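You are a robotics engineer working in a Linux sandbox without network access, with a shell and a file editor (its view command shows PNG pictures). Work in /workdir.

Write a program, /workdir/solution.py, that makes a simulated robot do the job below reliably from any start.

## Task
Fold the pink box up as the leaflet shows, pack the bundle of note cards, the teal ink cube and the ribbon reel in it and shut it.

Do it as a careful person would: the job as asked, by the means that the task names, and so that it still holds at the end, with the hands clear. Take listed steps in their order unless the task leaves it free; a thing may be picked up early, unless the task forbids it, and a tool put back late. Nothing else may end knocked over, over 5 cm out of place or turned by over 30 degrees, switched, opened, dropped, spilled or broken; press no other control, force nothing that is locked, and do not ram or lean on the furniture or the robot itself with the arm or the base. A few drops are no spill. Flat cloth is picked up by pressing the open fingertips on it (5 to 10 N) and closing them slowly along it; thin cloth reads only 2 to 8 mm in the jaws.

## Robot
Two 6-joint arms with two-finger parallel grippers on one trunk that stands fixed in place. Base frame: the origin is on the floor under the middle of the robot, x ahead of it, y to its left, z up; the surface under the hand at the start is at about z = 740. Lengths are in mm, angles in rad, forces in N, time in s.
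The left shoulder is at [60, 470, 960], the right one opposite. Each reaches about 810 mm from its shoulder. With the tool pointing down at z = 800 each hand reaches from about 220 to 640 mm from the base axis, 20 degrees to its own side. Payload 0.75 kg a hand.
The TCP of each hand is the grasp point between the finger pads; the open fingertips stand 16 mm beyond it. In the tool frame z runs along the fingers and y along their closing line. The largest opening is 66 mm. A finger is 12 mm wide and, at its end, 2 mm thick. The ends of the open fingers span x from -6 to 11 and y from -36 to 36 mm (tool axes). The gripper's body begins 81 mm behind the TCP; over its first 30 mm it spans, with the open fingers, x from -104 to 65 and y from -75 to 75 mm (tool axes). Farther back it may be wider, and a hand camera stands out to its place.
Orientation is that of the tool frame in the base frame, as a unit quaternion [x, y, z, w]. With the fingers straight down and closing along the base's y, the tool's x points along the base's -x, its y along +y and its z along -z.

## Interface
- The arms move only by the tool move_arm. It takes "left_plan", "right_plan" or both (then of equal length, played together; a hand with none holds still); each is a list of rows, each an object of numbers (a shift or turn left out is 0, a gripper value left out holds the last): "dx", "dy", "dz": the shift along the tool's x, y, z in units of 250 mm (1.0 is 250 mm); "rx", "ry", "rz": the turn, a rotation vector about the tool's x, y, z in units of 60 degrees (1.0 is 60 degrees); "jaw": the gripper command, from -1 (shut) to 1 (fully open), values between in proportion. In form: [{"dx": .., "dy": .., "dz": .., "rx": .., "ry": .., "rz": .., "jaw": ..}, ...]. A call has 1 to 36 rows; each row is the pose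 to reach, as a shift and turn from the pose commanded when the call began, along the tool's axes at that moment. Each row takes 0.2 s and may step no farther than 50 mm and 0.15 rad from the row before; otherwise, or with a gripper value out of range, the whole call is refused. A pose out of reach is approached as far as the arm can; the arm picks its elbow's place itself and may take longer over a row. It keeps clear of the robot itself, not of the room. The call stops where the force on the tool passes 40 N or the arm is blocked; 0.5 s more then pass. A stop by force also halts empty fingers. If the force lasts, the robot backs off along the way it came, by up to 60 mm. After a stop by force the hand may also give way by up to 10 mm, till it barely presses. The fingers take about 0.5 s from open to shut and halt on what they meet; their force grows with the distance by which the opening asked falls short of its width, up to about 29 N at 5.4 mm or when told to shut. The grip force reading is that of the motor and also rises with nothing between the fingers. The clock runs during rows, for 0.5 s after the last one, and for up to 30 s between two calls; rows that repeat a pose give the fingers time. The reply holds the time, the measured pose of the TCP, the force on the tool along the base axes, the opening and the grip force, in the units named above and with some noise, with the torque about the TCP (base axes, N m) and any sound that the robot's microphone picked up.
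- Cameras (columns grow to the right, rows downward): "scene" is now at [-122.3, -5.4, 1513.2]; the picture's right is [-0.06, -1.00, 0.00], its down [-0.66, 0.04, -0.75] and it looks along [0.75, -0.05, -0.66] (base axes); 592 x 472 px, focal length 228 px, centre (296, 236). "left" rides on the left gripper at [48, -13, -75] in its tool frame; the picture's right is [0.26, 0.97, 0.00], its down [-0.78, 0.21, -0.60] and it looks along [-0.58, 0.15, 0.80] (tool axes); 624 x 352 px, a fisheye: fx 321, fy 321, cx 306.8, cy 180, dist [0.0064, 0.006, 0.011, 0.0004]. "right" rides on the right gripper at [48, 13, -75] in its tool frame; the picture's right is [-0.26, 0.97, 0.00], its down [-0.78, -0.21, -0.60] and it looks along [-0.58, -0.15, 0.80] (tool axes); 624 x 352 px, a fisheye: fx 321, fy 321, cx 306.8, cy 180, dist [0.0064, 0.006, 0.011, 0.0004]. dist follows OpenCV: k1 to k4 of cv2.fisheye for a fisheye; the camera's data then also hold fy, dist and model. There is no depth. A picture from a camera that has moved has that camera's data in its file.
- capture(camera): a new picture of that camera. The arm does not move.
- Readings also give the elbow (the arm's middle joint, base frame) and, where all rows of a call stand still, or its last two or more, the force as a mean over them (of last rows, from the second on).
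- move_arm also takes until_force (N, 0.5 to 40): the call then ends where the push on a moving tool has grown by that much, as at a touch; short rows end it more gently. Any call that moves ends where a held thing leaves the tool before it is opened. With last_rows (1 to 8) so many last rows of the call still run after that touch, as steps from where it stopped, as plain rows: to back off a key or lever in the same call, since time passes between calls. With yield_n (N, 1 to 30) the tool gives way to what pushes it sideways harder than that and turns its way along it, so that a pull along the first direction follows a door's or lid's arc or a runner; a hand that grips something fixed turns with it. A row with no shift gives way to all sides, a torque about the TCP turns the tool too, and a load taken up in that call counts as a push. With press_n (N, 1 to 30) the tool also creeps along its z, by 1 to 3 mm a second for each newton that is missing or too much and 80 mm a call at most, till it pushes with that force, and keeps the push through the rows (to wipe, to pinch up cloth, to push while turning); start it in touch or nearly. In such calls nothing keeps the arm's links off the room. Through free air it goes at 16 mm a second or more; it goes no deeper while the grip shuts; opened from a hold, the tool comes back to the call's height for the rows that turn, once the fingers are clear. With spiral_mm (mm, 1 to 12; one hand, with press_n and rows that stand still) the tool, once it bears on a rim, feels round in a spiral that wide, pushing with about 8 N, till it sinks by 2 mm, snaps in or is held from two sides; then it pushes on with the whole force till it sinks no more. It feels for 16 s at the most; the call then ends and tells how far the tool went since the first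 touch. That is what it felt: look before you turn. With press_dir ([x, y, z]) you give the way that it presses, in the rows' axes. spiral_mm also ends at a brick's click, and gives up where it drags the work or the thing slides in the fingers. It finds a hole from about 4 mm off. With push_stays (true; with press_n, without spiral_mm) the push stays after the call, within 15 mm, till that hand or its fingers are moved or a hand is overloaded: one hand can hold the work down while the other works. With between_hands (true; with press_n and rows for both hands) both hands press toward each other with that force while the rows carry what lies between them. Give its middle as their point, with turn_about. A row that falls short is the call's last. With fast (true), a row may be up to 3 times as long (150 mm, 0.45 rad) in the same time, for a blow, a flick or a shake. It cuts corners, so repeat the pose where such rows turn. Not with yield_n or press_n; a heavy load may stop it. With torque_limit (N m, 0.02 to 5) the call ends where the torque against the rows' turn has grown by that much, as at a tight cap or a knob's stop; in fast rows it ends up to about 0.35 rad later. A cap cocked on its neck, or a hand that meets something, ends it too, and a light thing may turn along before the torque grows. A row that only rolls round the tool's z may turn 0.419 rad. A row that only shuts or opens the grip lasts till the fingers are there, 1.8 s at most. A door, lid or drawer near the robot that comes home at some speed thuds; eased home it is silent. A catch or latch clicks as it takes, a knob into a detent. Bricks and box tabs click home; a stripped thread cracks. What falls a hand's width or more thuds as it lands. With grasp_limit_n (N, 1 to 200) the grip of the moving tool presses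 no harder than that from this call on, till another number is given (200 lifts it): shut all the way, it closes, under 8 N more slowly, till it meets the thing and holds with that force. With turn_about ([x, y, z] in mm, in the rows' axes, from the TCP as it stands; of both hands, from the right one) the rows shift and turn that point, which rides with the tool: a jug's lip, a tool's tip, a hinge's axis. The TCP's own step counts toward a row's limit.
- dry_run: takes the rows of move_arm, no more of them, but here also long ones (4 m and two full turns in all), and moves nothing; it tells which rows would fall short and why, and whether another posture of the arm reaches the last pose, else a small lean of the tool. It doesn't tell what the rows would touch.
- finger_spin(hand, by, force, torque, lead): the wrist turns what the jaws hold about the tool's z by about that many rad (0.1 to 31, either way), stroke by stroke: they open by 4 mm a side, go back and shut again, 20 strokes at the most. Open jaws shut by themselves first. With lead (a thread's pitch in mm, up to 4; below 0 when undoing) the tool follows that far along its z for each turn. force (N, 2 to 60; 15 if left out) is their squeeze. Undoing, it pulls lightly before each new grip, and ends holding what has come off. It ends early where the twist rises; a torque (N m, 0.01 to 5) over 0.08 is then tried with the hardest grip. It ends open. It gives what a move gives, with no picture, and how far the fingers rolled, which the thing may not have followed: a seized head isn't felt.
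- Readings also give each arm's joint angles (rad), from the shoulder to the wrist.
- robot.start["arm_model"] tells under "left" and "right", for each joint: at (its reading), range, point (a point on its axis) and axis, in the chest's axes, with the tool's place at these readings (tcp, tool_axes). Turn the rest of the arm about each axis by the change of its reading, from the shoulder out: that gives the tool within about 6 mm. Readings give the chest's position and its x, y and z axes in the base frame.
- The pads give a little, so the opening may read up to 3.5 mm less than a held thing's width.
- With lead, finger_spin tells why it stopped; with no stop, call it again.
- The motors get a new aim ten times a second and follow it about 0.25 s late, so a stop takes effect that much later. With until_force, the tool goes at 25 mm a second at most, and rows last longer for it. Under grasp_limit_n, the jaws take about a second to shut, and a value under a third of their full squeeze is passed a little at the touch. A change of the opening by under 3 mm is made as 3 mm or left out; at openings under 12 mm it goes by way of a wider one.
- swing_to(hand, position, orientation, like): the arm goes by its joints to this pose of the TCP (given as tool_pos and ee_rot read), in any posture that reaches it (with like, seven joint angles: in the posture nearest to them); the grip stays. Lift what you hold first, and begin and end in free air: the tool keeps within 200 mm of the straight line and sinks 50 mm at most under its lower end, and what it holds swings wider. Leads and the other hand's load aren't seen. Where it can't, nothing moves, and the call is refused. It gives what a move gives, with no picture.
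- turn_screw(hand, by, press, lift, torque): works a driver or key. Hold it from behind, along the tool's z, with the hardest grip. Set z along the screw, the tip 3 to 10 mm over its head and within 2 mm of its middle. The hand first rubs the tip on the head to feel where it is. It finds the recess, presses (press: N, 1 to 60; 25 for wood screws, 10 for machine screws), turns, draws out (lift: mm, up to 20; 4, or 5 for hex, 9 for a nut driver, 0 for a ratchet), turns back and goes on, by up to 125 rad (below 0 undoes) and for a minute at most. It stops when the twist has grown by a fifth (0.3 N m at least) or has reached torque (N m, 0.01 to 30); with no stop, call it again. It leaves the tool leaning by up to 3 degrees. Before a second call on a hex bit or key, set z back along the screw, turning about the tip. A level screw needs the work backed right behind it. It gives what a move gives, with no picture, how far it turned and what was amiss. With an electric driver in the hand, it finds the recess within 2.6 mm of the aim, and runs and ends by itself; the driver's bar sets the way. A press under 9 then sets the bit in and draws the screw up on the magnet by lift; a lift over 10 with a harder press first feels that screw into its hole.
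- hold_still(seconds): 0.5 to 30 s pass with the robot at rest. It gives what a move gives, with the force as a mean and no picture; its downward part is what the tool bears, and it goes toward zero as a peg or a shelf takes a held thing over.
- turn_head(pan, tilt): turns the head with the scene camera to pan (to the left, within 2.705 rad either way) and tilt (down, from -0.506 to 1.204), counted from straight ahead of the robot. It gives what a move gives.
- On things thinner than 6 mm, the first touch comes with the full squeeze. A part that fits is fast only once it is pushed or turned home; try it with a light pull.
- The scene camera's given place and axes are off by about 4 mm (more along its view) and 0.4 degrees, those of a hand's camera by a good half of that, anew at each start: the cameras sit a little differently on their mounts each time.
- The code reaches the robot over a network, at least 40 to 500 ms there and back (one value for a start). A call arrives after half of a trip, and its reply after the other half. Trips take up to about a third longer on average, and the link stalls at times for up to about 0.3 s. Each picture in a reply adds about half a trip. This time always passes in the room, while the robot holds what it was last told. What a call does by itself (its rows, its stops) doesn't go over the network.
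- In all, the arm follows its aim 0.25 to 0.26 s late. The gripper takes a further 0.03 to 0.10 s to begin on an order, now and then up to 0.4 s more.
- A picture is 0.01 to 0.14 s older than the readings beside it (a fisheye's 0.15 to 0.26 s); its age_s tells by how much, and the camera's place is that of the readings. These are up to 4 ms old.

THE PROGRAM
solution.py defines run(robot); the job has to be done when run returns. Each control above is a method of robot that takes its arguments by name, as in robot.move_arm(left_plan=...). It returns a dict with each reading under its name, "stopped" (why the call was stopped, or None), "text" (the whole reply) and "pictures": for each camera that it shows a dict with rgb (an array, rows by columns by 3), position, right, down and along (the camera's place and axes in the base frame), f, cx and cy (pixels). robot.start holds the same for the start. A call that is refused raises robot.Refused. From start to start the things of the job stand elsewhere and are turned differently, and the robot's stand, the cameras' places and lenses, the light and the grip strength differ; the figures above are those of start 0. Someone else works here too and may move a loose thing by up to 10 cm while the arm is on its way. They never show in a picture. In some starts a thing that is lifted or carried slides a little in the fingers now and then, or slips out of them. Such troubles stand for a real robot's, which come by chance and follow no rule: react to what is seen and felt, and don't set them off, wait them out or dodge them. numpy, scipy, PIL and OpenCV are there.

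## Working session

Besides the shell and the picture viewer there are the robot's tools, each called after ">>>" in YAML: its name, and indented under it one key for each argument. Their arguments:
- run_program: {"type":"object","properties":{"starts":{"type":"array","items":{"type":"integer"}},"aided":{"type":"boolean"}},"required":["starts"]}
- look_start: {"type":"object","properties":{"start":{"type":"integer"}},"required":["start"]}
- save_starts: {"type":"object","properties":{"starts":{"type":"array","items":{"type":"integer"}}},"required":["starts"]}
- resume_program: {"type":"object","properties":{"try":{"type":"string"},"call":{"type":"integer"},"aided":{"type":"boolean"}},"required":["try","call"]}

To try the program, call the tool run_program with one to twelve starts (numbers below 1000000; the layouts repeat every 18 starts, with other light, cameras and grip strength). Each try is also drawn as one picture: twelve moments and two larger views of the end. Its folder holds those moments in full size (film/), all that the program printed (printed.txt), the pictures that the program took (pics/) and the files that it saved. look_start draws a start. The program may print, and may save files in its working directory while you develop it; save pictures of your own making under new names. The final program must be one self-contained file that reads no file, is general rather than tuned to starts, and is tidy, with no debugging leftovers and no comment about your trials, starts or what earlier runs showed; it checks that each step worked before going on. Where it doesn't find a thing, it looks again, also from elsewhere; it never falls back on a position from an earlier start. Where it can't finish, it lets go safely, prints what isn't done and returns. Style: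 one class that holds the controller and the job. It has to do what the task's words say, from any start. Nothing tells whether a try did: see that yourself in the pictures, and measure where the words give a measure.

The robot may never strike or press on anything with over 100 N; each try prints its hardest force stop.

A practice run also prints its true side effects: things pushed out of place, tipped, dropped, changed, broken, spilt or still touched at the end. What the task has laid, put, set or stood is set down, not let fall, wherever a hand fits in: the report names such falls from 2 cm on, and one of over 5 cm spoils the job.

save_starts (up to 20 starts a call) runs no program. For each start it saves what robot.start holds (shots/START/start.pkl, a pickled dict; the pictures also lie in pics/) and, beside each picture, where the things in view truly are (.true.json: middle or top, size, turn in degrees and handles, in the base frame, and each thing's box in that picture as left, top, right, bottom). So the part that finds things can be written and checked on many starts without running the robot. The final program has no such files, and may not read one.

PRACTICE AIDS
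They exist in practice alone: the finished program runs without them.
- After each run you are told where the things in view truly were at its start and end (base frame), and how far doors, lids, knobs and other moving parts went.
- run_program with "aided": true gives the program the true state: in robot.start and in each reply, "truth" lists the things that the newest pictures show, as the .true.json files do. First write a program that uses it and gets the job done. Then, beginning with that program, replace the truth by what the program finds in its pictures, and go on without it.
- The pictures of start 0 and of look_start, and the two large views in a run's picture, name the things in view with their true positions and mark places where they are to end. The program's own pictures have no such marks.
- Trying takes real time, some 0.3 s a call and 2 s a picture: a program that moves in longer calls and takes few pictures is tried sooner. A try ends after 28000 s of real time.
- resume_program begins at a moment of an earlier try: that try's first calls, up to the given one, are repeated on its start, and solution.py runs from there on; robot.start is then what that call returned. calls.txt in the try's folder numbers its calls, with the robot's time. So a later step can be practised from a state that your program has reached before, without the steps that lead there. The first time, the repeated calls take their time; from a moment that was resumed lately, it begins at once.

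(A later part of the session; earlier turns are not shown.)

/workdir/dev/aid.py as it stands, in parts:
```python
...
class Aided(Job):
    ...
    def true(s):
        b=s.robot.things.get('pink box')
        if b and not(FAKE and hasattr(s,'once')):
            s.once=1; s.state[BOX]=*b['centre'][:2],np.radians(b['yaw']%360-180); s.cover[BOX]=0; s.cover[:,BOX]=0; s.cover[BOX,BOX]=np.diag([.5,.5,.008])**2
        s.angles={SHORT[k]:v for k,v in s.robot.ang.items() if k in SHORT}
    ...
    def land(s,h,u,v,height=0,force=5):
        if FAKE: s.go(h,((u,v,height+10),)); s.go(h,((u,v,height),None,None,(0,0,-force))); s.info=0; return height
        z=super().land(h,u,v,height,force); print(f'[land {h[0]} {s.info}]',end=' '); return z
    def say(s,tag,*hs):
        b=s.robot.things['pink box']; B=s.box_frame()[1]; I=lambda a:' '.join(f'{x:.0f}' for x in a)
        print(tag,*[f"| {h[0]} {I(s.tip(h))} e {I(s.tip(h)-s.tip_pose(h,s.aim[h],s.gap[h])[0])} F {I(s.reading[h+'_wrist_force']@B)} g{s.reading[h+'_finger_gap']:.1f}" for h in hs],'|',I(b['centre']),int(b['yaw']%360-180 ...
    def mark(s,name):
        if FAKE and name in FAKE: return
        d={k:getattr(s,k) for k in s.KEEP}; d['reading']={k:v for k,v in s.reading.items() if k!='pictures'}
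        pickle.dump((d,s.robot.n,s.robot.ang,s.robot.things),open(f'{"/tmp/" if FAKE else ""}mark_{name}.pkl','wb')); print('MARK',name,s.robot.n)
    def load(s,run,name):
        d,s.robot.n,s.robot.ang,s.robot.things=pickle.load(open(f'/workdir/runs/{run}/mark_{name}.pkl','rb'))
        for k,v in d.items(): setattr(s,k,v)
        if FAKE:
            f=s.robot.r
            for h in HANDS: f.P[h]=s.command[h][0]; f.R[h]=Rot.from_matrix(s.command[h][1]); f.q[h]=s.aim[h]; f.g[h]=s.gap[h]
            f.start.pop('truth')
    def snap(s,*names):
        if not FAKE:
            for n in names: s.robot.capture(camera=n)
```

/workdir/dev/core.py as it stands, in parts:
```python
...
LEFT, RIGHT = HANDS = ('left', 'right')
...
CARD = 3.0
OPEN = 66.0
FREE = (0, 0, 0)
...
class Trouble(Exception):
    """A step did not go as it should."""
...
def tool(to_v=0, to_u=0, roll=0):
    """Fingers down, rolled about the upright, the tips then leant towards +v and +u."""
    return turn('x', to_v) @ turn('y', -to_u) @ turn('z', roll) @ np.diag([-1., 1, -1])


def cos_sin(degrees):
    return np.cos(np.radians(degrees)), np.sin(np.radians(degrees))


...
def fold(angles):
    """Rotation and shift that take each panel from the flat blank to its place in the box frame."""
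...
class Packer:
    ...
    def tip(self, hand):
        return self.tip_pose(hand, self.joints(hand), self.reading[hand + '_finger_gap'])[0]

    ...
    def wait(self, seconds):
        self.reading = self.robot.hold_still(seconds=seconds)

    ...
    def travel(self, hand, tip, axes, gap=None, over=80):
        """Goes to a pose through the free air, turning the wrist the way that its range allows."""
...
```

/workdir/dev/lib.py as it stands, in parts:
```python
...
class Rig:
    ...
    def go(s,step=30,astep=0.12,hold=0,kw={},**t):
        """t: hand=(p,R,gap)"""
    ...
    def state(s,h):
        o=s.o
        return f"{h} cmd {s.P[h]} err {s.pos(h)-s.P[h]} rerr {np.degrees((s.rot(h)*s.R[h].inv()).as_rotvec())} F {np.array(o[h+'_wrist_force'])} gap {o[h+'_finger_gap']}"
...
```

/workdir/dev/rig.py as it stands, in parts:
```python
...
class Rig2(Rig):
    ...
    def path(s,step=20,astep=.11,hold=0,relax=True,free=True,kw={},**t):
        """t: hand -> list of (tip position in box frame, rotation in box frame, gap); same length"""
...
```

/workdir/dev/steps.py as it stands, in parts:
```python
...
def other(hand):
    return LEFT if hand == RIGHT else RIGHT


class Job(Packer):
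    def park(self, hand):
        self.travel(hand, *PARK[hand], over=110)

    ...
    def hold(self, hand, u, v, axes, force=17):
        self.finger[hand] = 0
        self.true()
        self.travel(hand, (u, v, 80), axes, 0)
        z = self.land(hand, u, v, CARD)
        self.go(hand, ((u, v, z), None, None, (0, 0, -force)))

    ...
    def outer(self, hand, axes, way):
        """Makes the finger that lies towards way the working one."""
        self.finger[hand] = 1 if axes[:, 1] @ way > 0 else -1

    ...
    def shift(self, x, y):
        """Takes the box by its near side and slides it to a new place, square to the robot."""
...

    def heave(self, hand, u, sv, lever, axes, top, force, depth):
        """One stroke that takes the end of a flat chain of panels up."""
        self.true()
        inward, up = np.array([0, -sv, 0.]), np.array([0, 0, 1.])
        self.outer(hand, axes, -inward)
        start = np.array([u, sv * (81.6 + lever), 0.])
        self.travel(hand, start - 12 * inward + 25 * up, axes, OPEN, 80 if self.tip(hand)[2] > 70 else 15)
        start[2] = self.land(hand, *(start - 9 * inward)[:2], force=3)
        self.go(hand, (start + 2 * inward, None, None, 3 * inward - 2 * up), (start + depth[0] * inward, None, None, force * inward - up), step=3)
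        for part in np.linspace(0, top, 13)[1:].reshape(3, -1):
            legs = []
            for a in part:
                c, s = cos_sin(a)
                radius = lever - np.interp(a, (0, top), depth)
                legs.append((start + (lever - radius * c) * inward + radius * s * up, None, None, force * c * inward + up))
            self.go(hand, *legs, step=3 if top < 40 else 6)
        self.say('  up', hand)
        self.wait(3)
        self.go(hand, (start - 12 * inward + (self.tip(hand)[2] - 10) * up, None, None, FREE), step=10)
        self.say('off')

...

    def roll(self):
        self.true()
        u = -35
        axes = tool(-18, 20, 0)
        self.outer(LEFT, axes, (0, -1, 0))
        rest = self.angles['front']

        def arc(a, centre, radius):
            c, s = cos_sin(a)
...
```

>>> resume_program:
  try: "053_start5"
  call: 138
  aided: true

```text
start 5: the program crashed; ended at 703 s after 93 calls; force stops 1, the hardest at 40 N; side effects: order board is still touched; picture: runs/054_start5/film.png
truly, at the start (base frame, mm): pink box middle [409.0, -114.0, 741.0], turned -176.0 degrees; bundle of note cards middle [460.0, 163.0, 757.0], turned -86.0 degrees; pink box inside top [409.0, -116.0, 743.0], turned -176.0 degrees; teal ink cube middle [369.0, 157.0, 757.0], turned -86.0 degrees; ribbon reel middle [293.0, 151.0, 757.0], turned -86.0 degrees; order board middle [383.0, 158.0, 744.0], turned -86.0 degrees; folded yellow t-shirt middle [381.0, 411.0, 792.0], turned -90.0 degrees; pink box inner wall middle [398.0, 53.0, 741.0], turned to -0.0 degrees (shut 90.0, open 0.0); folded yellow t-shirt middle [387.0, 405.0, 771.0], turned -89.0 degrees; pink box wall top middle [400.0, 23.0, 741.0], turned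 to -0.0 degrees (shut 90.0, open 0.0); pink box right side middle [291.0, -122.0, 741.0], turned to 0.0 degrees (shut 90.0, open 0.0); pink box right front ear middle [284.0, -15.0, 741.0], turned to -0.0 degrees (shut 90.0, open 0.0); folded yellow t-shirt middle [390.0, 409.0, 750.0], turned -91.0 degrees; pink box front wall middle [402.0, -6.0, 741.0], turned to -0.0 degrees (shut 90.0, open 0.0); pink box right back ear middle [298.0, -230.0, 741.0], turned to 0.0 degrees (shut 90.0, open 0.0); pink box left front ear middle [520.0, 1.0, 741.0], turned to -0.0 degrees (shut 90.0, open 0.0)
truly, at the end (base frame, mm): pink box middle [352.0, -94.0, 741.0], turned 180.0 degrees; bundle of note cards middle [461.0, 163.0, 757.0], turned -86.0 degrees; pink box inside top [352.0, -96.0, 743.0], turned 180.0 degrees; teal ink cube middle [369.0, 157.0, 757.0], turned -86.0 degrees; ribbon reel middle [246.0, 116.0, 754.0], turned -85.0 degrees; pink box left back ear middle [415.0, -175.0, 770.0], turned to 86.1 degrees (shut 90.0, open 0.0); order board middle [383.0, 158.0, 744.0], turned -86.0 degrees; pink box back wall middle [351.0, -202.0, 741.0], turned to 0.0 degrees (shut 90.0, open 0.0); pink box inner wall middle [353.0, 74.0, 742.0], turned to -0.1 degrees (shut 90.0, open 0.0); pink box left side middle [445.0, -95.0, 768.0], turned to 86.7 degrees (shut 90.0, open 0.0); pink box right back ear middle [288.0, -174.0, 770.0], turned to 86.5 degrees (shut 90.0, open 0.0); pink box wall top middle [353.0, 44.0, 742.0], turned to -0.1 degrees (shut 90.0, open 0.0); pink box right side middle [259.0, -93.0, 768.0], turned to 86.7 degrees (shut 90.0, open 0.0); pink box left front ear middle [416.0, -14.0, 770.0], turned to 85.8 degrees (shut 90.0, open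 0.0); pink box front wall middle [353.0, 14.0, 742.0], turned to 0.1 degrees (shut 90.0, open 0.0); pink box right front ear middle [289.0, -13.0, 770.0], turned to 86.2 degrees (shut 90.0, open 0.0)
truly, parts that move: pink box inner wall turns from 90 (shut) to 0 (open) degrees: -0 at the start, -0.1 to 8.6 on the way, -0.1 at the end; pink box wall top turns from 90 (shut) to 0 (open) degrees: -0 at the start, -0.2 to 9.4 on the way, -0.1 at the end; pink box right side turns from 90 (shut) to 0 (open) degrees: 0 at the start, 0 to 146.9 on the way, 86.7 at the end; pink box right front ear turns from 90 (shut) to 0 (open) degrees: -0 at the start, -28 to 146.4 on the way, 86.2 at the end; pink box front wall turns from 90 (shut) to 0 (open) degrees: -0 at the start, -1.4 to 10.8 on the way, 0.1 at the end; pink box right back ear turns from 90 (shut) to 0 (open) degrees: 0 at the start, -27.9 to 147 on the way, 86.5 at the end; pink box left front ear turns from 90 (shut) to 0 (open) degrees: -0 at the start, -26.2 to 146.1 on the way, 85.8 at the end; pink box lid flap turns from 90 (shut) to 0 (open) degrees: 0 at the start, 0 to 0 on the way, 0 at the end
[land l -0.9]     | r 72 -48 27 e -1 -3 1 F -5 -4 -1 g3.1 | 408 -178 742 -2  rs=87 rfe=-12 rbe=-12 lfe=-10 lbe=146 ls=83
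ear | 409 -178 742 -2  lbe=86 ls=86
    | r -73 -47 26 e 0 -1 -1 F 3 1 -2 g2.7 | 409 -178 741 -2  rbe=147
ear | 409 -178 742 -2  rbe=87
[land l -0.7]     | r 71 50 28 e -2 5 2 F -4 -0 -2 g2.7 | 410 -176 742 -2  lfe=146 ls=87
ear | 410 -177 742 -2  lfe=86
[land l -2.0]     | r -72 48 28 e 1 3 2 F 4 6 -2 g3.4 | 415 -178 742 -1  rs=86 rfe=146 fw=-1
ear | 415 -179 742 0  rs=88 rfe=86 fw=-0
MARK ears 195
[land r -0.4] [land l -0.5]   up | l -10 186 36 e 0 0 1 F -2 9 -8 g66.0 | 415 -181 741 0  iw=8 wt=8 fw=10
off | 415 -182 741 0  iw=-0 wt=-0 fw=0
[land l -0.5]   up | l -10 89 89 e -0 -1 -3 F -18 25 -0 g66.0 | 415 -184 741 -1  
off | 415 -184 741 -1  
shifted | 353 -93 742 -1  rs=87
[land r -0.4] MARK lifted 230
  !! 231 stopped in row 20 (left hand): the force on the tool passed its limit at 40 N (the readings are from after the stop); the commanded pose is now the me
Traceback (most recent call last):
  File "solution.py", line 11, in run
    g.front(); g.mark('lifted'); g.roll()
                                 ~~~~~~^^
  File "/workdir/dev/steps.py", line 189, in roll
    self.travel(LEFT, np.add(arc(rest, (81.6, 1.5), 100), (0, 20, 0)), axes, 58, over=130)
    ~~~~~~~~~~~^^^^^^^^^^^^^^^^^^^^^^^^^^^^^^^^^^^^^^^^^^^^^^^^^^^^^^^^^^^^^^^^^^^^^^^^^^^
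  File "/workdir/dev/core.py", line 325, in travel
    self.go(hand, *legs, (tip, axes), step=35, dwell=2)
    ~~~~~~~^^^^^^^^^^^^^^^^^^^^^^^^^^^^^^^^^^^^^^^^^^^^
  File "/workdir/dev/core.py", line 295, in go
    self.move(**{hand: legs}, **how)
    ~~~~~~~~~^^^^^^^^^^^^^^^^^^^^^^^
  File "/workdir/dev/core.py", line 254, in move
    self.play(plans)
    ~~~~~~~~~^^^^^^^
  File "/workdir/dev/core.py", line 287, in play
    raise Trouble(self.reading['stopped'] or 'a pose was out of reach')
core.Trouble: stopped in row 20 (left hand): the force on the tool passed its limit at 40 N (the readings are from after the stop); the commanded pose is now the measured one
```

```bash
cd /workdir; cat > solution.py <<'E'
import sys; sys.path.insert(0,'/workdir/dev')
from aid import *
L,R=HANDS
def trial(g,force,creep,lean,counter,u=-10,step=3):
    g.true(); hand=L; lever=112.4; axes=tool(lean,10,0)
    inward, up = np.array([0, -1, 0.]), np.array([0, 0, 1.])
    g.outer(hand, axes, -inward)
    start = np.array([u, 194, 0.]); y0=g.state[1]
    g.travel(hand, start - 12 * inward + 20 * up, axes, OPEN, 80 if g.tip(hand)[2] > 70 else 15)
    start[2] = Job.land(g,hand, *(start - 9 * inward)[:2], force=3)
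    g.go(R,(None,None,None,-counter*inward-20*up))
    g.go(hand, (start + 1 * inward, None, None, 3 * inward - 2 * up), (None, None, None, force * inward - up), step=3)
    out=[f'in {g.tip(hand)[1]-194:.1f}']
    for part in ((2,4,6),(8,10,12),(14,16,18)):
        legs=[]
        for a in part:
            c, s = cos_sin(a); radius = lever - 1-creep*a/18
            legs.append((start + (lever - radius * c) * inward + radius * s * up, None, None, force * c * inward + up))
        g.go(hand,*legs,step=step); A=g.robot.ang; t=g.tip(hand)
        out.append(f"r{np.hypot(t[1]-81.6,t[2]):.1f} z{t[2]:.0f} {A['fw']:.0f}/{A['wt']:.0f}/{A['iw']:.0f}")
    g.go(hand, (start - 14 * inward + (g.tip(hand)[2] - 5) * up, None, None, FREE), step=10)
    g.true(); print((force,creep,lean,counter),' | '.join(out),f"dy {g.state[1]-y0:.0f} rest {A['fw']:.1f}/{A['wt']:.1f}/{A['iw']:.1f}")
def run(robot):
    g=Aided(robot); g.load('054_start5','ears')
    g.hold(R, 0, -10, tool(22, 0, -90), 20)
    for lean in (-28,-40):
        for force,creep,counter in ((3,0,0),(3,3,0),(6,0,0),(6,3,0),(6,0,5),(6,3,5),(10,0,6),(10,3,6)):
            trial(g,force,creep,lean,counter)
E
```

```text
(no output)
```

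>>> resume_program:
  try: "054_start5"
  call: 195
  aided: true

```text
start 5: the program ran to its end; ended at 889 s after 148 calls; force stops 0; side effects: order box is still touched; picture: runs/055_start5/film.png
truly, at the start (base frame, mm): pink box middle [409.0, -114.0, 741.0], turned -176.0 degrees; bundle of note cards middle [460.0, 163.0, 757.0], turned -86.0 degrees; pink box inside top [409.0, -116.0, 743.0], turned -176.0 degrees; teal ink cube middle [369.0, 157.0, 757.0], turned -86.0 degrees; ribbon reel middle [293.0, 151.0, 757.0], turned -86.0 degrees; order board middle [383.0, 158.0, 744.0], turned -86.0 degrees; folded yellow t-shirt middle [381.0, 411.0, 792.0], turned -90.0 degrees; pink box inner wall middle [398.0, 53.0, 741.0], turned to -0.0 degrees (shut 90.0, open 0.0); folded yellow t-shirt middle [387.0, 405.0, 771.0], turned -89.0 degrees; pink box wall top middle [400.0, 23.0, 741.0], turned to -0.0 degrees (shut 90.0, open 0.0); pink box right side middle [291.0, -122.0, 741.0], turned to 0.0 degrees (shut 90.0, open 0.0); pink box right front ear middle [284.0, -15.0, 741.0], turned to -0.0 degrees (shut 90.0, open 0.0); folded yellow t-shirt middle [390.0, 409.0, 750.0], turned -91.0 degrees; pink box front wall middle [402.0, -6.0, 741.0], turned to -0.0 degrees (shut 90.0, open 0.0); pink box right back ear middle [298.0, -230.0, 741.0], turned to 0.0 degrees (shut 90.0, open 0.0); pink box left front ear middle [520.0, 1.0, 741.0], turned to -0.0 degrees (shut 90.0, open 0.0)
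truly, at the end (base frame, mm): pink box middle [414.0, -179.0, 741.0], turned 179.0 degrees; bundle of note cards middle [460.0, 163.0, 757.0], turned -86.0 degrees; pink box inside top [414.0, -181.0, 743.0], turned 179.0 degrees; teal ink cube middle [369.0, 157.0, 757.0], turned -86.0 degrees; ribbon reel middle [293.0, 151.0, 757.0], turned -86.0 degrees; pink box inner wall middle [418.0, -12.0, 753.0], turned to 0.7 degrees (shut 90.0, open 0.0); pink box wall top middle [417.0, -41.0, 749.0], turned to 0.6 degrees (shut 90.0, open 0.0); pink box left back ear middle [476.0, -260.0, 770.0], turned to 86.0 degrees (shut 90.0, open 0.0); pink box right back ear middle [349.0, -258.0, 769.0], turned to 86.3 degrees (shut 90.0, open 0.0); pink box back wall middle [412.0, -287.0, 741.0], turned to 0.1 degrees (shut 90.0, open 0.0); pink box left side middle [507.0, -181.0, 768.0], turned to 86.6 degrees (shut 90.0, open 0.0); pink box right side middle [322.0, -177.0, 768.0], turned to 87.8 degrees (shut 90.0, open 0.0); pink box front wall middle [416.0, -71.0, 745.0], turned to 7.3 degrees (shut 90.0, open 0.0); pink box left front ear middle [480.0, -100.0, 770.0], turned to 85.7 degrees (shut 90.0, open 0.0); pink box right front ear middle [353.0, -97.0, 769.0], turned to 86.0 degrees (shut 90.0, open 0.0); order board middle [383.0, 158.0, 744.0], turned -86.0 degrees
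truly, parts that move: pink box inner wall turns from 90 (shut) to 0 (open) degrees: -0 at the start, -0.5 to 11.9 on the way, 0.7 at the end; pink box wall top turns from 90 (shut) to 0 (open) degrees: -0 at the start, -0.5 to 12.6 on the way, 0.6 at the end; pink box right side turns from 90 (shut) to 0 (open) degrees: 0 at the start, 0 to 89.6 on the way, 87.8 at the end; pink box right front ear turns from 90 (shut) to 0 (open) degrees: -0 at the start, -12.5 to 146.4 on the way, 86 at the end; pink box front wall turns from 90 (shut) to 0 (open) degrees: -0 at the start, -1.4 to 23.9 on the way, 7.3 at the end; pink box right back ear turns from 90 (shut) to 0 (open) degrees: 0 at the start, -12.5 to 147 on the way, 86.3 at the end; pink box left front ear turns from 90 (shut) to 0 (open) degrees: -0 at the start, -10.3 to 146.1 on the way, 85.7 at the end; pink box lid flap turns from 90 (shut) to 0 (open) degrees: 0 at the start, 0 to 0 on the way, 0 at the end
[land r -0.3] (3, 0, -28, 0) in -0.8 | r109.3 z16 0/1/1 | r109.5 z27 0/1/1 | r110.1 z40 0/1/1 dy -1 rest 0.2/1.2/1.3
(3, 3, -28, 0) in 1.5 | r111.7 z11 4/2/2 | r111.3 z20 7/5/4 | r110.6 z34 11/8/7 dy 0 rest -0.0/0.1/0.1
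(6, 0, -28, 0) in -0.6 | r112.1 z13 4/2/2 | r111.0 z26 6/8/7 | r110.9 z39 11/10/9 dy -1 rest 0.5/-0.4/-0.4
(6, 3, -28, 0) in -0.7 | r111.2 z13 3/3/3 | r110.9 z24 5/7/7 | r109.4 z38 8/13/12 dy -1 rest 0.6/-0.5/-0.5
(6, 0, -28, 5) in -0.2 | r111.9 z12 3/3/3 | r111.5 z26 5/8/8 | r110.9 z42 10/12/11 dy 0 rest 0.6/-0.1/0.1
(6, 3, -28, 5) in -0.0 | r112.4 z12 3/3/3 | r106.8 z30 11/9/8 | r106.0 z41 16/10/9 dy 0 rest 0.4/-0.1/0.2
(10, 0, -28, 6) in 0.6 | r113.4 z13 5/1/1 | r102.4 z34 16/8/7 | r102.4 z44 22/8/7 dy 1 rest 5.0/0.3/0.5
(10, 3, -28, 6) in -10.3 | r97.6 z24 17/5/4 | r98.8 z35 20/6/5 | r99.4 z45 24/8/7 dy 1 rest 7.1/0.5/0.6
(3, 0, -40, 0) in -3.5 | r110.0 z17 10/0/1 | r108.6 z31 16/3/2 | r109.5 z41 19/5/4 dy 0 rest 7.0/0.5/0.7
(3, 3, -40, 0) in -2.5 | r107.2 z19 12/1/1 | r107.0 z28 15/3/2 | r106.8 z38 19/4/4 dy 0 rest 7.5/0.7/0.8
(6, 0, -40, 0) in -6.0 | r106.9 z18 11/1/1 | r106.4 z31 16/3/3 | r107.8 z41 19/5/4 dy 0 rest 7.1/0.5/0.7
(6, 3, -40, 0) in -6.5 | r103.6 z22 14/2/2 | r104.1 z31 17/4/3 | r104.2 z41 21/5/4 dy 0 rest 7.3/0.5/0.7
(6, 0, -40, 5) in -7.6 | r105.9 z19 12/1/1 | r105.1 z33 18/4/3 | r106.8 z41 20/5/4 dy 0 rest 7.0/0.5/0.7
(6, 3, -40, 5) in -7.3 | r103.7 z20 13/2/2 | r102.8 z30 17/4/3 | r103.7 z41 21/6/5 dy 0 rest 7.1/0.5/0.7
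(10, 0, -40, 6) in -11.6 | r101.9 z20 13/2/2 | r101.3 z33 18/4/4 | r102.9 z42 22/6/5 dy 1 rest 7.1/0.5/0.7
(10, 3, -40, 6) in -11.6 | r99.7 z22 15/3/2 | r99.2 z33 19/4/4 | r100.5 z42 22/6/5 dy 0 rest 7.3/0.6/0.7
```

```bash
cd /workdir; python3 - <<'E'
s=open('dev/steps.py').read()
a=s.index("    def heave(self"); b=s.index("    def roll(self)")
s=s[:a]+'''    def heave(self, hand, u, sv, lever, axes, top, force=7):
        """One stroke that takes the end of a flat chain of panels up."""
        self.true()
        holder = other(hand)
        inward, up = np.array([0, -sv, 0.]), np.array([0, 0, 1.])
        self.outer(hand, axes, -inward)
        start = np.array([u, sv * (81.6 + lever), 0.])
        self.travel(hand, start - 12 * inward + 25 * up, axes, OPEN, 80 if self.tip(hand)[2] > 70 else 15)
        start[2] = self.land(hand, *(start - 9 * inward)[:2], force=3)
        self.go(holder, (None, None, None, -5 * inward - 20 * up))
        self.go(hand, (start + inward, None, None, 3 * inward - 2 * up), (None, None, None, force * inward - up), step=3)

        def leg(a):
            c, s = cos_sin(a)
            radius = lever - np.interp(a, (0, 18, 60), (1, 5, 20))
            return start + (lever - radius * c) * inward + radius * s * up, None, None, np.interp(a, (25, 45), (force, 2)) * inward + up

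        self.go(hand, *[leg(a) for a in range(2, 25, 2)], step=3)
        self.say('  up', hand)
        self.go(holder, (None, None, None, -20 * up))
        self.go(hand, *[leg(a) for a in np.linspace(30, top, 9)], step=8)
        self.say('  up', hand)
        self.wait(3)
        self.go(hand, (start - 12 * inward + (self.tip(hand)[2] - 10) * up, None, None, FREE), step=10)
        self.say('off')

    def front(self):
        self.hold(RIGHT, 0, -10, tool(22, 0, -90), 20)
        self.heave(LEFT, -10, 1, 112.4, tool(-32, 10, 0), 85)
        if self.robot.ang['fw'] < 30 and hasattr(self.robot.r, 'capture') and self.robot.ang['fw'] != 0:
            raise Trouble('not lifted')
        self.park(LEFT)
        self.shift(350, -90)
        self.hold(RIGHT, 20, -25, tool(22, -8, -90), 20)

'''+s[b:]
open('dev/steps.py','w').write(s)
E
cat > solution.py <<'E'
import sys; sys.path.insert(0,'/workdir/dev')
from aid import *
L,R=HANDS
def run(robot):
    g=Aided(robot); g.load('054_start5','ears')
    g.front(); g.mark('lifted'); g.roll()
    g.park(L); g.park(R); g.mark('front')
    g.snap('scene')
E
```

```text
(no output)
```

>>> resume_program:
  try: "054_start5"
  call: 195
  aided: true

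```text
start 5: the program crashed; ended at 650 s after 14 calls; force stops 0; side effects: order box is still touched; picture: runs/056_start5/film.png
truly, at the start (base frame, mm): pink box middle [409.0, -114.0, 741.0], turned -176.0 degrees; bundle of note cards middle [460.0, 163.0, 757.0], turned -86.0 degrees; pink box inside top [409.0, -116.0, 743.0], turned -176.0 degrees; teal ink cube middle [369.0, 157.0, 757.0], turned -86.0 degrees; ribbon reel middle [293.0, 151.0, 757.0], turned -86.0 degrees; order board middle [383.0, 158.0, 744.0], turned -86.0 degrees; folded yellow t-shirt middle [381.0, 411.0, 792.0], turned -90.0 degrees; pink box inner wall middle [398.0, 53.0, 741.0], turned to -0.0 degrees (shut 90.0, open 0.0); folded yellow t-shirt middle [387.0, 405.0, 771.0], turned -89.0 degrees; pink box wall top middle [400.0, 23.0, 741.0], turned to -0.0 degrees (shut 90.0, open 0.0); pink box right side middle [291.0, -122.0, 741.0], turned to 0.0 degrees (shut 90.0, open 0.0); pink box right front ear middle [284.0, -15.0, 741.0], turned to -0.0 degrees (shut 90.0, open 0.0); folded yellow t-shirt middle [390.0, 409.0, 750.0], turned -91.0 degrees; pink box front wall middle [402.0, -6.0, 741.0], turned to -0.0 degrees (shut 90.0, open 0.0); pink box right back ear middle [298.0, -230.0, 741.0], turned to 0.0 degrees (shut 90.0, open 0.0); pink box left front ear middle [520.0, 1.0, 741.0], turned to -0.0 degrees (shut 90.0, open 0.0)
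truly, at the end (base frame, mm): pink box middle [416.0, -179.0, 741.0], turned 180.0 degrees; bundle of note cards middle [460.0, 163.0, 757.0], turned -86.0 degrees; pink box inside top [416.0, -181.0, 743.0], turned 180.0 degrees; teal ink cube middle [369.0, 157.0, 757.0], turned -86.0 degrees; ribbon reel middle [293.0, 151.0, 757.0], turned -86.0 degrees; pink box right back ear middle [352.0, -258.0, 769.0], turned to 86.5 degrees (shut 90.0, open 0.0); pink box left back ear middle [479.0, -260.0, 770.0], turned to 86.2 degrees (shut 90.0, open 0.0); pink box back wall middle [415.0, -287.0, 741.0], turned to 0.1 degrees (shut 90.0, open 0.0); pink box right side middle [323.0, -178.0, 768.0], turned to 88.0 degrees (shut 90.0, open 0.0); pink box left side middle [509.0, -180.0, 768.0], turned to 86.9 degrees (shut 90.0, open 0.0); pink box inner wall middle [417.0, -11.0, 742.0], turned to -0.3 degrees (shut 90.0, open 0.0); pink box right front ear middle [353.0, -98.0, 769.0], turned to 86.2 degrees (shut 90.0, open 0.0); pink box left front ear middle [480.0, -99.0, 770.0], turned to 85.9 degrees (shut 90.0, open 0.0); pink box wall top middle [417.0, -41.0, 742.0], turned to -0.4 degrees (shut 90.0, open 0.0); pink box front wall middle [416.0, -71.0, 742.0], turned to 0.4 degrees (shut 90.0, open 0.0); order board middle [383.0, 158.0, 744.0], turned -86.0 degrees
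truly, parts that move: pink box inner wall turns from 90 (shut) to 0 (open) degrees: -0 at the start, -0.3 to -0 on the way, -0.3 at the end; pink box wall top turns from 90 (shut) to 0 (open) degrees: -0 at the start, -0.4 to -0 on the way, -0.4 at the end; pink box right side turns from 90 (shut) to 0 (open) degrees: 0 at the start, 0 to 88 on the way, 88 at the end; pink box right front ear turns from 90 (shut) to 0 (open) degrees: -0 at the start, -0 to 86.3 on the way, 86.2 at the end; pink box front wall turns from 90 (shut) to 0 (open) degrees: -0 at the start, -0 to 0.4 on the way, 0.4 at the end; pink box right back ear turns from 90 (shut) to 0 (open) degrees: 0 at the start, 0 to 86.6 on the way, 86.5 at the end; pink box left front ear turns from 90 (shut) to 0 (open) degrees: -0 at the start, -0 to 86 on the way, 85.9 at the end; pink box left side turns from 90 (shut) to 0 (open) degrees: 86.9 at the start, 86.9 to 86.9 on the way, 86.9 at the end
[land r -0.3] [land l -0.4]   up | l -15 168 51 e -5 -10 7 F -2 1 -6 g66.0 | 416 -179 741 0  rs=88 rfe=86 rbe=86 lfe=86 lbe=86 ls=87
  up | l -13 88 92 e -3 -2 -2 F -15 22 -1 g66.0 | 416 -179 741 0  
off | 416 -179 741 0  
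Traceback (most recent call last):
  File "solution.py", line 6, in run
    g.front(); g.mark('lifted'); g.roll()
    ~~~~~~~^^
  File "/workdir/dev/steps.py", line 179, in front
    raise Trouble('not lifted')
core.Trouble: not lifted
```

```bash
cd /workdir; cat > solution.py <<'E'
import sys; sys.path.insert(0,'/workdir/dev')
from aid import *
L,R=HANDS
def trial(g,down,force,lean,ups,u=-10,far=True):
    g.true(); hand=L; lever=112.4; axes=tool(lean,10,0)
    inward, up = np.array([0, -1, 0.]), np.array([0, 0, 1.])
    g.outer(hand, axes, -inward)
    start = np.array([u, 194, 0.]); y0=g.state[1]
    g.travel(hand, start - 12 * inward + 25 * up, axes, OPEN, 80)
    z0=start[2] = Job.land(g,hand, *(start - 9 * inward)[:2], force=3)
    out=[]
    def note():
        t=g.tip(hand); A=g.robot.ang; out.append(f"{t[1]-194:.1f},{t[2]-z0:.1f}"+(f"({A['fw']:.0f}/{A['wt']:.0f}/{A['iw']:.0f})" if t[2]>z0+1.5 else ''))
    note()
    g.go(R,(None,None,None,-5*inward-20*up))
    g.go(hand, (start + 1 * inward, None, None, 3 * inward - down[0] * up),step=3); note()
    g.go(hand,(None, None, None, force * inward - down[1]*up), step=3); note()
    for part in ((1,),(2,),(4,6,8)):
        legs=[]
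        for a in part:
            c, s = cos_sin(a); radius = lever - 1-4*a/18
            legs.append((start + (lever - radius * c) * inward + radius * s * up, None, None, force * c * inward + ups*up))
        g.go(hand,*legs,step=3); note()
    g.go(hand, (start - 14 * inward + (g.tip(hand)[2] - 5) * up, None, None, FREE), step=10)
    g.true(); print((down,force,lean,ups),' | '.join(out),f"dy {g.state[1]-y0:.0f}")
    g.park(L)
def run(robot):
    g=Aided(robot); g.load('054_start5','ears')
    g.hold(R, 0, -10, tool(22, 0, -90), 20)
    for lean in (-32,-22):
        for down,force,ups in (((2,1),7,1),((2,1),7,1),((4,4),7,0),((4,4),10,0),((4,4),10,-2),((4,4),7,-2)):
            trial(g,down,force,lean,ups)
E
```

```text
(no output)
```

>>> resume_program:
  try: "054_start5"
  call: 195
  aided: true

```text
start 5: the program ran to its end; ended at 921 s after 148 calls; force stops 0; side effects: order box is still touched; picture: runs/057_start5/film.png
truly, at the start (base frame, mm): pink box middle [409.0, -114.0, 741.0], turned -176.0 degrees; bundle of note cards middle [460.0, 163.0, 757.0], turned -86.0 degrees; pink box inside top [409.0, -116.0, 743.0], turned -176.0 degrees; teal ink cube middle [369.0, 157.0, 757.0], turned -86.0 degrees; ribbon reel middle [293.0, 151.0, 757.0], turned -86.0 degrees; order board middle [383.0, 158.0, 744.0], turned -86.0 degrees; folded yellow t-shirt middle [381.0, 411.0, 792.0], turned -90.0 degrees; pink box inner wall middle [398.0, 53.0, 741.0], turned to -0.0 degrees (shut 90.0, open 0.0); folded yellow t-shirt middle [387.0, 405.0, 771.0], turned -89.0 degrees; pink box wall top middle [400.0, 23.0, 741.0], turned to -0.0 degrees (shut 90.0, open 0.0); pink box right side middle [291.0, -122.0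, 741.0], turned to 0.0 degrees (shut 90.0, open 0.0); pink box right front ear middle [284.0, -15.0, 741.0], turned to -0.0 degrees (shut 90.0, open 0.0); folded yellow t-shirt middle [390.0, 409.0, 750.0], turned -91.0 degrees; pink box front wall middle [402.0, -6.0, 741.0], turned to -0.0 degrees (shut 90.0, open 0.0); pink box right back ear middle [298.0, -230.0, 741.0], turned to 0.0 degrees (shut 90.0, open 0.0); pink box left front ear middle [520.0, 1.0, 741.0], turned to -0.0 degrees (shut 90.0, open 0.0)
truly, at the end (base frame, mm): pink box middle [416.0, -180.0, 741.0], turned 179.0 degrees; bundle of note cards middle [460.0, 163.0, 757.0], turned -86.0 degrees; pink box inside top [416.0, -182.0, 743.0], turned 179.0 degrees; teal ink cube middle [369.0, 157.0, 757.0], turned -86.0 degrees; ribbon reel middle [293.0, 151.0, 757.0], turned -86.0 degrees; pink box right back ear middle [351.0, -259.0, 769.0], turned to 86.3 degrees (shut 90.0, open 0.0); pink box left back ear middle [478.0, -262.0, 770.0], turned to 86.0 degrees (shut 90.0, open 0.0); pink box back wall middle [414.0, -288.0, 741.0], turned to 0.1 degrees (shut 90.0, open 0.0); pink box right side middle [324.0, -178.0, 768.0], turned to 87.8 degrees (shut 90.0, open 0.0); pink box left side middle [509.0, -182.0, 768.0], turned to 86.6 degrees (shut 90.0, open 0.0); pink box right front ear middle [355.0, -99.0, 769.0], turned to 86.0 degrees (shut 90.0, open 0.0); pink box left front ear middle [482.0, -101.0, 770.0], turned to 85.7 degrees (shut 90.0, open 0.0); pink box front wall middle [419.0, -72.0, 742.0], turned to 0.1 degrees (shut 90.0, open 0.0); pink box wall top middle [419.0, -42.0, 742.0], turned to 0.9 degrees (shut 90.0, open 0.0); pink box inner wall middle [420.0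, -13.0, 743.0], turned to 1.1 degrees (shut 90.0, open 0.0); pink box lid middle [412.0, -391.0, 742.0], turned to -0.1 degrees (shut 90.0, open 0.0)
truly, parts that move: pink box inner wall turns from 90 (shut) to 0 (open) degrees: -0 at the start, -0 to 5.9 on the way, 1.1 at the end; pink box wall top turns from 90 (shut) to 0 (open) degrees: -0 at the start, -0.1 to 6.6 on the way, 0.9 at the end; pink box right side turns from 90 (shut) to 0 (open) degrees: 0 at the start, 0 to 88 on the way, 87.8 at the end; pink box right front ear turns from 90 (shut) to 0 (open) degrees: -0 at the start, -0 to 86.3 on the way, 86 at the end; pink box front wall turns from 90 (shut) to 0 (open) degrees: -0 at the start, -0 to 9.8 on the way, 0.1 at the end; pink box right back ear turns from 90 (shut) to 0 (open) degrees: 0 at the start, 0 to 86.6 on the way, 86.3 at the end; pink box left front ear turns from 90 (shut) to 0 (open) degrees: -0 at the start, -0 to 86 on the way, 85.7 at the end; pink box left side turns from 90 (shut) to 0 (open) degrees: 86.9 at the start, 86.6 to 86.9 on the way, 86.6 at the end
[land r -0.3] ((2, 1), 7, -32, 1) 10.6,0.0 | 1.7,-0.0 | 0.3,0.5 | 0.4,2.2(1/-0/0) | 0.4,2.6(1/0/0) | -0.7,11.5(2/4/4) dy 0
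((2, 1), 7, -32, 1) 8.7,0.0 | 0.8,0.2 | -0.1,0.6 | -0.2,1.9(1/1/1) | -0.2,2.6(1/1/1) | -6.8,20.1(9/6/5) dy 0
((4, 4), 7, -32, 0) 9.6,0.0 | 2.7,-0.0 | 0.4,0.3 | 0.3,1.2 | 0.2,1.5(0/0/1) | -0.8,10.4(3/3/2) dy 0
((4, 4), 10, -32, 0) 7.9,0.0 | 3.0,0.0 | -1.2,0.5 | -1.0,1.7(1/1/1) | -1.2,3.5(2/1/1) | -10.1,20.7(10/7/6) dy 0
((4, 4), 10, -32, -2) 7.6,0.0 | 1.5,-0.3 | -0.7,0.5 | -1.8,0.4 | -2.2,1.7(2/1/1) | -8.9,15.9(8/6/5) dy 0
((4, 4), 7, -32, -2) 9.2,0.0 | 1.4,0.1 | -0.6,0.4 | -1.1,1.0 | -1.3,3.3(2/1/1) | -2.5,11.9(5/3/3) dy 0
((2, 1), 7, -22, 1) 8.6,0.0 | 0.2,0.5 | -0.2,0.7 | -0.2,1.7(0/1/1) | -0.5,2.2(1/1/1) | -2.1,13.7(3/5/4) dy -1
((2, 1), 7, -22, 1) 10.2,0.0 | 0.5,0.1 | 0.2,0.3 | -0.2,1.5(1/0/0) | -0.5,3.1(1/0/0) | -1.6,15.7(4/5/5) dy 0
((4, 4), 7, -22, 0) 10.6,0.0 | 1.9,0.2 | 0.1,0.6 | -0.1,1.0 | 0.1,2.9(1/0/0) | -0.7,11.9(3/3/3) dy 0
((4, 4), 10, -22, 0) 9.5,0.0 | 1.2,0.4 | -0.1,0.4 | -0.3,1.6(1/1/1) | -0.3,2.4(1/1/1) | -2.6,15.1(3/6/6) dy -1
((4, 4), 10, -22, -2) 8.2,0.0 | 1.0,0.5 | 0.3,1.0 | 0.3,2.4(1/0/0) | 0.2,2.8(1/0/0) | -0.2,9.3(3/2/2) dy 0
((4, 4), 7, -22, -2) 10.5,0.0 | 1.6,-0.0 | 0.2,0.3 | 0.1,1.4 | -0.2,1.8(1/1/1) | -0.6,9.8(4/3/2) dy 1
```

```bash
cd /workdir; python3 - <<'E'
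s=open('dev/steps.py').read()
s=s.replace("""        self.go(hand, (start + inward, None, None, 3 * inward - 2 * up), (None, None, None, force * inward - up), step=3)

        def leg(a):""","""        self.go(hand, (start + inward, None, None, 3 * inward - 4 * up), step=3)
        self.go(hand, (None, None, None, force * inward - 3 * up))

        def leg(a):""").replace("top, force=7):","top, force=9):")
s=s.replace("""np.interp(a, (25, 45), (force, 2)) * inward + up

        self.go(hand, *[leg(a) for a in range(2, 25, 2)], step=3)
""","""np.interp(a, (15, 40), (force, 2)) * inward + min(a / 4 - 1, 1) * up

        for part in ((1,), (2,), range(4, 25, 2)):
            self.go(hand, *map(leg, part), step=3)
""")
open('dev/steps.py','w').write(s)
E
cat > solution.py <<'E'
import sys; sys.path.insert(0,'/workdir/dev')
from aid import *
L,R=HANDS
def run(robot):
    g=Aided(robot); g.load('054_start5','ears')
    g.front(); g.mark('lifted'); g.roll()
    g.park(L); g.park(R); g.mark('front')
    g.snap('scene')
E
```

```text
(no output)
```

>>> resume_program:
  try: "054_start5"
  call: 195
  aided: true

```text
start 5: the program crashed; ended at 691 s after 31 calls; force stops 1, the hardest at 40 N; side effects: order box is still touched; order board is still touched; picture: runs/058_start5/film.png
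truly, at the start (base frame, mm): pink box middle [409.0, -114.0, 741.0], turned -176.0 degrees; bundle of note cards middle [460.0, 163.0, 757.0], turned -86.0 degrees; pink box inside top [409.0, -116.0, 743.0], turned -176.0 degrees; teal ink cube middle [369.0, 157.0, 757.0], turned -86.0 degrees; ribbon reel middle [293.0, 151.0, 757.0], turned -86.0 degrees; order board middle [383.0, 158.0, 744.0], turned -86.0 degrees; folded yellow t-shirt middle [381.0, 411.0, 792.0], turned -90.0 degrees; pink box inner wall middle [398.0, 53.0, 741.0], turned to -0.0 degrees (shut 90.0, open 0.0); folded yellow t-shirt middle [387.0, 405.0, 771.0], turned -89.0 degrees; pink box wall top middle [400.0, 23.0, 741.0], turned to -0.0 degrees (shut 90.0, open 0.0); pink box right side middle [291.0, -122.0, 741.0], turned to 0.0 degrees (shut 90.0, open 0.0); pink box right front ear middle [284.0, -15.0, 741.0], turned to -0.0 degrees (shut 90.0, open 0.0); folded yellow t-shirt middle [390.0, 409.0, 750.0], turned -91.0 degrees; pink box front wall middle [402.0, -6.0, 741.0], turned to -0.0 degrees (shut 90.0, open 0.0); pink box right back ear middle [298.0, -230.0, 741.0], turned to 0.0 degrees (shut 90.0, open 0.0); pink box left front ear middle [520.0, 1.0, 741.0], turned to -0.0 degrees (shut 90.0, open 0.0)
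truly, at the end (base frame, mm): pink box middle [353.0, -94.0, 741.0], turned 179.0 degrees; bundle of note cards middle [462.0, 162.0, 757.0], turned -86.0 degrees; pink box inside top [353.0, -96.0, 743.0], turned 179.0 degrees; teal ink cube middle [370.0, 155.0, 757.0], turned -86.0 degrees; ribbon reel middle [292.0, 149.0, 757.0], turned -86.0 degrees; pink box left back ear middle [416.0, -176.0, 770.0], turned to 86.1 degrees (shut 90.0, open 0.0); order board middle [384.0, 156.0, 744.0], turned -86.0 degrees; pink box inner wall middle [356.0, 73.0, 747.0], turned to -0.7 degrees (shut 90.0, open 0.0); pink box back wall middle [351.0, -203.0, 741.0], turned to 0.0 degrees (shut 90.0, open 0.0); pink box left side middle [446.0, -96.0, 768.0], turned to 86.7 degrees (shut 90.0, open 0.0); pink box right back ear middle [288.0, -173.0, 770.0], turned to 86.5 degrees (shut 90.0, open 0.0); pink box wall top middle [356.0, 44.0, 742.0], turned to 9.2 degrees (shut 90.0, open 0.0); pink box right side middle [260.0, -93.0, 768.0], turned to 86.4 degrees (shut 90.0, open 0.0); pink box left front ear middle [418.0, -15.0, 770.0], turned to 85.8 degrees (shut 90.0, open 0.0); pink box front wall middle [355.0, 14.0, 742.0], turned to 0.1 degrees (shut 90.0, open 0.0); pink box right front ear middle [291.0, -13.0, 770.0], turned to 86.2 degrees (shut 90.0, open 0.0)
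truly, parts that move: pink box inner wall turns from 90 (shut) to 0 (open) degrees: -0 at the start, -1.6 to 14.9 on the way, -0.7 at the end; pink box wall top turns from 90 (shut) to 0 (open) degrees: -0 at the start, -0.1 to 27.5 on the way, 9.2 at the end; pink box right side turns from 90 (shut) to 0 (open) degrees: 0 at the start, 0 to 88 on the way, 86.4 at the end; pink box right front ear turns from 90 (shut) to 0 (open) degrees: -0 at the start, -0 to 86.3 on the way, 86.2 at the end; pink box front wall turns from 90 (shut) to 0 (open) degrees: -0 at the start, -0 to 7.3 on the way, 0.1 at the end; pink box right back ear turns from 90 (shut) to 0 (open) degrees: 0 at the start, 0 to 86.6 on the way, 86.5 at the end; pink box left front ear turns from 90 (shut) to 0 (open) degrees: -0 at the start, -0 to 86 on the way, 85.8 at the end; pink box left side turns from 90 (shut) to 0 (open) degrees: 86.9 at the start, 86.7 to 86.9 on the way, 86.7 at the end
[land r -0.3] [land l -0.5]   up | l -10 175 50 e 0 -3 6 F -2 9 -6 g66.0 | 415 -180 741 -1  iw=15 wt=27 rs=88 rfe=86 fw=7 rbe=86 lfe=86 lbe=86 ls=87
  up | l -13 87 92 e -3 -3 -1 F -16 23 -1 g66.0 | 415 -180 741 -1  iw=-2 wt=9 fw=-0
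off | 415 -180 741 -1  
shifted | 353 -94 742 -1  rs=86
[land r -0.7] MARK lifted 225
  !! 226 stopped in row 19 (left hand): the force on the tool passed its limit at 40 N (the readings are from after the stop); the commanded pose is now the me
Traceback (most recent call last):
  File "solution.py", line 6, in run
    g.front(); g.mark('lifted'); g.roll()
                                 ~~~~~~^^
  File "/workdir/dev/steps.py", line 197, in roll
    self.travel(LEFT, np.add(arc(rest, (81.6, 1.5), 100), (0, 20, 0)), axes, 58, over=130)
    ~~~~~~~~~~~^^^^^^^^^^^^^^^^^^^^^^^^^^^^^^^^^^^^^^^^^^^^^^^^^^^^^^^^^^^^^^^^^^^^^^^^^^^
  File "/workdir/dev/core.py", line 325, in travel
    self.go(hand, *legs, (tip, axes), step=35, dwell=2)
    ~~~~~~~^^^^^^^^^^^^^^^^^^^^^^^^^^^^^^^^^^^^^^^^^^^^
  File "/workdir/dev/core.py", line 295, in go
    self.move(**{hand: legs}, **how)
    ~~~~~~~~~^^^^^^^^^^^^^^^^^^^^^^^
  File "/workdir/dev/core.py", line 254, in move
    self.play(plans)
    ~~~~~~~~~^^^^^^^
  File "/workdir/dev/core.py", line 287, in play
    raise Trouble(self.reading['stopped'] or 'a pose was out of reach')
core.Trouble: stopped in row 19 (left hand): the force on the tool passed its limit at 40 N (the readings are from after the stop); the commanded pose is now the measured one
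```

```bash
cd /workdir; python3 - <<'E'
s=open('dev/steps.py').read()
a=s.index("    def heave(self"); b=s.index("    def roll(self)")
s=s[:a]+'''    def height(self, name, point):
        """How far a point of a panel has come up off the table."""
        rotation, shift = fold(self.angles)[name]
        return (rotation @ (*point, 0) + shift)[2] - CARD / 2

    def stroke(self, hand, edge, inward, lever, axes, course):
        """Pushes a fingertip against a flat panel's edge and takes it up; course has rows of angle, depth and push."""
        holder = other(hand)
        inward, up = np.array([*inward, 0.]), np.array([0, 0, 1.])
        angles, depths, forces = np.array(course, float).T
        self.outer(hand, axes, -inward)
        start = np.array([*edge, 0.])
        self.travel(hand, start - 12 * inward + 25 * up, axes, OPEN, 80 if self.tip(hand)[2] > 70 else 15)
        start[2] = self.land(hand, *(start - 9 * inward)[:2], force=3)
        self.go(holder, (None, None, None, min(0, 4 - forces[0]) * inward - 22 * up))
        self.go(hand, (start + depths[0] * inward, None, None, 3 * inward - 3 * up), step=3)
        self.go(hand, (None, None, None, forces[0] * inward - 2 * up))

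        def leg(a):
            c, s = cos_sin(a)
            radius = lever - np.interp(a, angles, depths)
            push = np.interp(a, angles, forces) * inward + min(lever * s / 4 - 1, 1) * up
            return start + (lever - radius * c) * inward + radius * s * up, None, None, push

        first = np.degrees(2 / lever)
        for part in ((first,), (2 * first,), np.linspace(3 * first, angles[-1], 12)):
            self.go(hand, *map(leg, part), step=3 if angles[-1] < 50 else 7)
        self.say('  up', hand)
        self.wait(3)
        self.go(holder, (None, None, None, -17 * up))
        self.go(hand, (start - 12 * inward + self.tip(hand)[2] * up, None, None, FREE), step=10)
        self.say('off')

    def front(self):
        self.hold(RIGHT, 0, -10, tool(22, 0, -90), 20)
        for _ in range(6):
            self.true()
            gap = self.height('inner', (0, 194))
            if self.angles['front'] > 30:
                break
            course = ((0, 1, 8), (6, 1, 6), (28, 2, 5)) if gap < 3 else ((0, 9, 3), (30, 15, 2), (85, 20, 2))
            self.stroke(LEFT, (-10, 194), (0, -1), 112.4, tool(-32, 10, 0), course)
        else:
            raise Trouble('not lifted')
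        self.park(LEFT)
        self.shift(350, -90)
        self.hold(RIGHT, 20, -25, tool(22, -8, -90), 20)

'''+s[b:]
open('dev/steps.py','w').write(s)
E
```

```text
(no output)
```

>>> resume_program:
  try: "054_start5"
  call: 195
  aided: true

```text
start 5: the program crashed; ended at 770 s after 76 calls; force stops 0; side effects: order box is still touched; picture: runs/059_start5/film.png
truly, at the start (base frame, mm): pink box middle [409.0, -114.0, 741.0], turned -176.0 degrees; bundle of note cards middle [460.0, 163.0, 757.0], turned -86.0 degrees; pink box inside top [409.0, -116.0, 743.0], turned -176.0 degrees; teal ink cube middle [369.0, 157.0, 757.0], turned -86.0 degrees; ribbon reel middle [293.0, 151.0, 757.0], turned -86.0 degrees; order board middle [383.0, 158.0, 744.0], turned -86.0 degrees; folded yellow t-shirt middle [381.0, 411.0, 792.0], turned -90.0 degrees; pink box inner wall middle [398.0, 53.0, 741.0], turned to -0.0 degrees (shut 90.0, open 0.0); folded yellow t-shirt middle [387.0, 405.0, 771.0], turned -89.0 degrees; pink box wall top middle [400.0, 23.0, 741.0], turned to -0.0 degrees (shut 90.0, open 0.0); pink box right side middle [291.0, -122.0, 741.0], turned to 0.0 degrees (shut 90.0, open 0.0); pink box right front ear middle [284.0, -15.0, 741.0], turned to -0.0 degrees (shut 90.0, open 0.0); folded yellow t-shirt middle [390.0, 409.0, 750.0], turned -91.0 degrees; pink box front wall middle [402.0, -6.0, 741.0], turned to -0.0 degrees (shut 90.0, open 0.0); pink box right back ear middle [298.0, -230.0, 741.0], turned to 0.0 degrees (shut 90.0, open 0.0); pink box left front ear middle [520.0, 1.0, 741.0], turned to -0.0 degrees (shut 90.0, open 0.0)
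truly, at the end (base frame, mm): pink box middle [415.0, -180.0, 741.0], turned 180.0 degrees; bundle of note cards middle [460.0, 163.0, 757.0], turned -86.0 degrees; pink box inside top [415.0, -182.0, 743.0], turned 180.0 degrees; teal ink cube middle [369.0, 157.0, 757.0], turned -86.0 degrees; ribbon reel middle [293.0, 151.0, 757.0], turned -86.0 degrees; pink box right back ear middle [351.0, -259.0, 769.0], turned to 86.4 degrees (shut 90.0, open 0.0); pink box left back ear middle [478.0, -261.0, 770.0], turned to 86.1 degrees (shut 90.0, open 0.0); pink box back wall middle [414.0, -288.0, 742.0], turned to 0.1 degrees (shut 90.0, open 0.0); pink box right side middle [323.0, -179.0, 768.0], turned to 87.9 degrees (shut 90.0, open 0.0); pink box left side middle [508.0, -181.0, 768.0], turned to 86.8 degrees (shut 90.0, open 0.0); pink box inner wall middle [416.0, -12.0, 742.0], turned to -0.1 degrees (shut 90.0, open 0.0); pink box wall top middle [416.0, -42.0, 742.0], turned to -0.3 degrees (shut 90.0, open 0.0); pink box right front ear middle [352.0, -99.0, 769.0], turned to 86.1 degrees (shut 90.0, open 0.0); pink box left front ear middle [479.0, -100.0, 770.0], turned to 85.8 degrees (shut 90.0, open 0.0); pink box front wall middle [416.0, -72.0, 742.0], turned to 0.3 degrees (shut 90.0, open 0.0); order board middle [383.0, 158.0, 744.0], turned -86.0 degrees
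truly, parts that move: pink box inner wall turns from 90 (shut) to 0 (open) degrees: -0 at the start, -1 to 0.1 on the way, -0.1 at the end; pink box wall top turns from 90 (shut) to 0 (open) degrees: -0 at the start, -1 to 0.3 on the way, -0.3 at the end; pink box right side turns from 90 (shut) to 0 (open) degrees: 0 at the start, 0 to 88 on the way, 87.9 at the end; pink box right front ear turns from 90 (shut) to 0 (open) degrees: -0 at the start, -0 to 86.3 on the way, 86.1 at the end; pink box front wall turns from 90 (shut) to 0 (open) degrees: -0 at the start, -0 to 1.6 on the way, 0.3 at the end; pink box right back ear turns from 90 (shut) to 0 (open) degrees: 0 at the start, 0 to 86.6 on the way, 86.4 at the end; pink box left front ear turns from 90 (shut) to 0 (open) degrees: -0 at the start, -0 to 86 on the way, 85.8 at the end; pink box left side turns from 90 (shut) to 0 (open) degrees: 86.9 at the start, 86.8 to 86.9 on the way, 86.8 at the end
[land r -0.3] [land l -0.2]   up | l -14 172 59 e -4 -7 6 F -1 0 -7 g66.0 | 415 -180 741 0  rs=88 rfe=86 rbe=86 lfe=86 lbe=86 ls=87
off | 415 -180 741 0  
[land l -0.4]   up | l -14 169 61 e -4 -10 8 F -1 0 -8 g66.0 | 415 -180 741 0  
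off | 415 -180 741 0  
[land l -0.5]   up | l -13 171 60 e -3 -8 7 F -2 2 -8 g66.0 | 415 -180 741 0  
off | 415 -180 741 0  
[land l -0.3]   up | l -14 171 60 e -4 -8 7 F -3 2 -8 g66.0 | 415 -180 741 0  
off | 415 -180 741 0  
[land l -0.4]   up | l -13 170 62 e -3 -10 9 F -3 3 -8 g66.0 | 415 -180 741 0  iw=-1 wt=-1 fw=1
off | 415 -180 741 0  
[land l -0.5]   up | l -14 171 60 e -4 -8 7 F -2 3 -8 g66.0 | 415 -180 741 0  
off | 415 -180 741 0  
Traceback (most recent call last):
  File "solution.py", line 6, in run
    g.front(); g.mark('lifted'); g.roll()
    ~~~~~~~^^
  File "/workdir/dev/steps.py", line 192, in front
    raise Trouble('not lifted')
core.Trouble: not lifted
```

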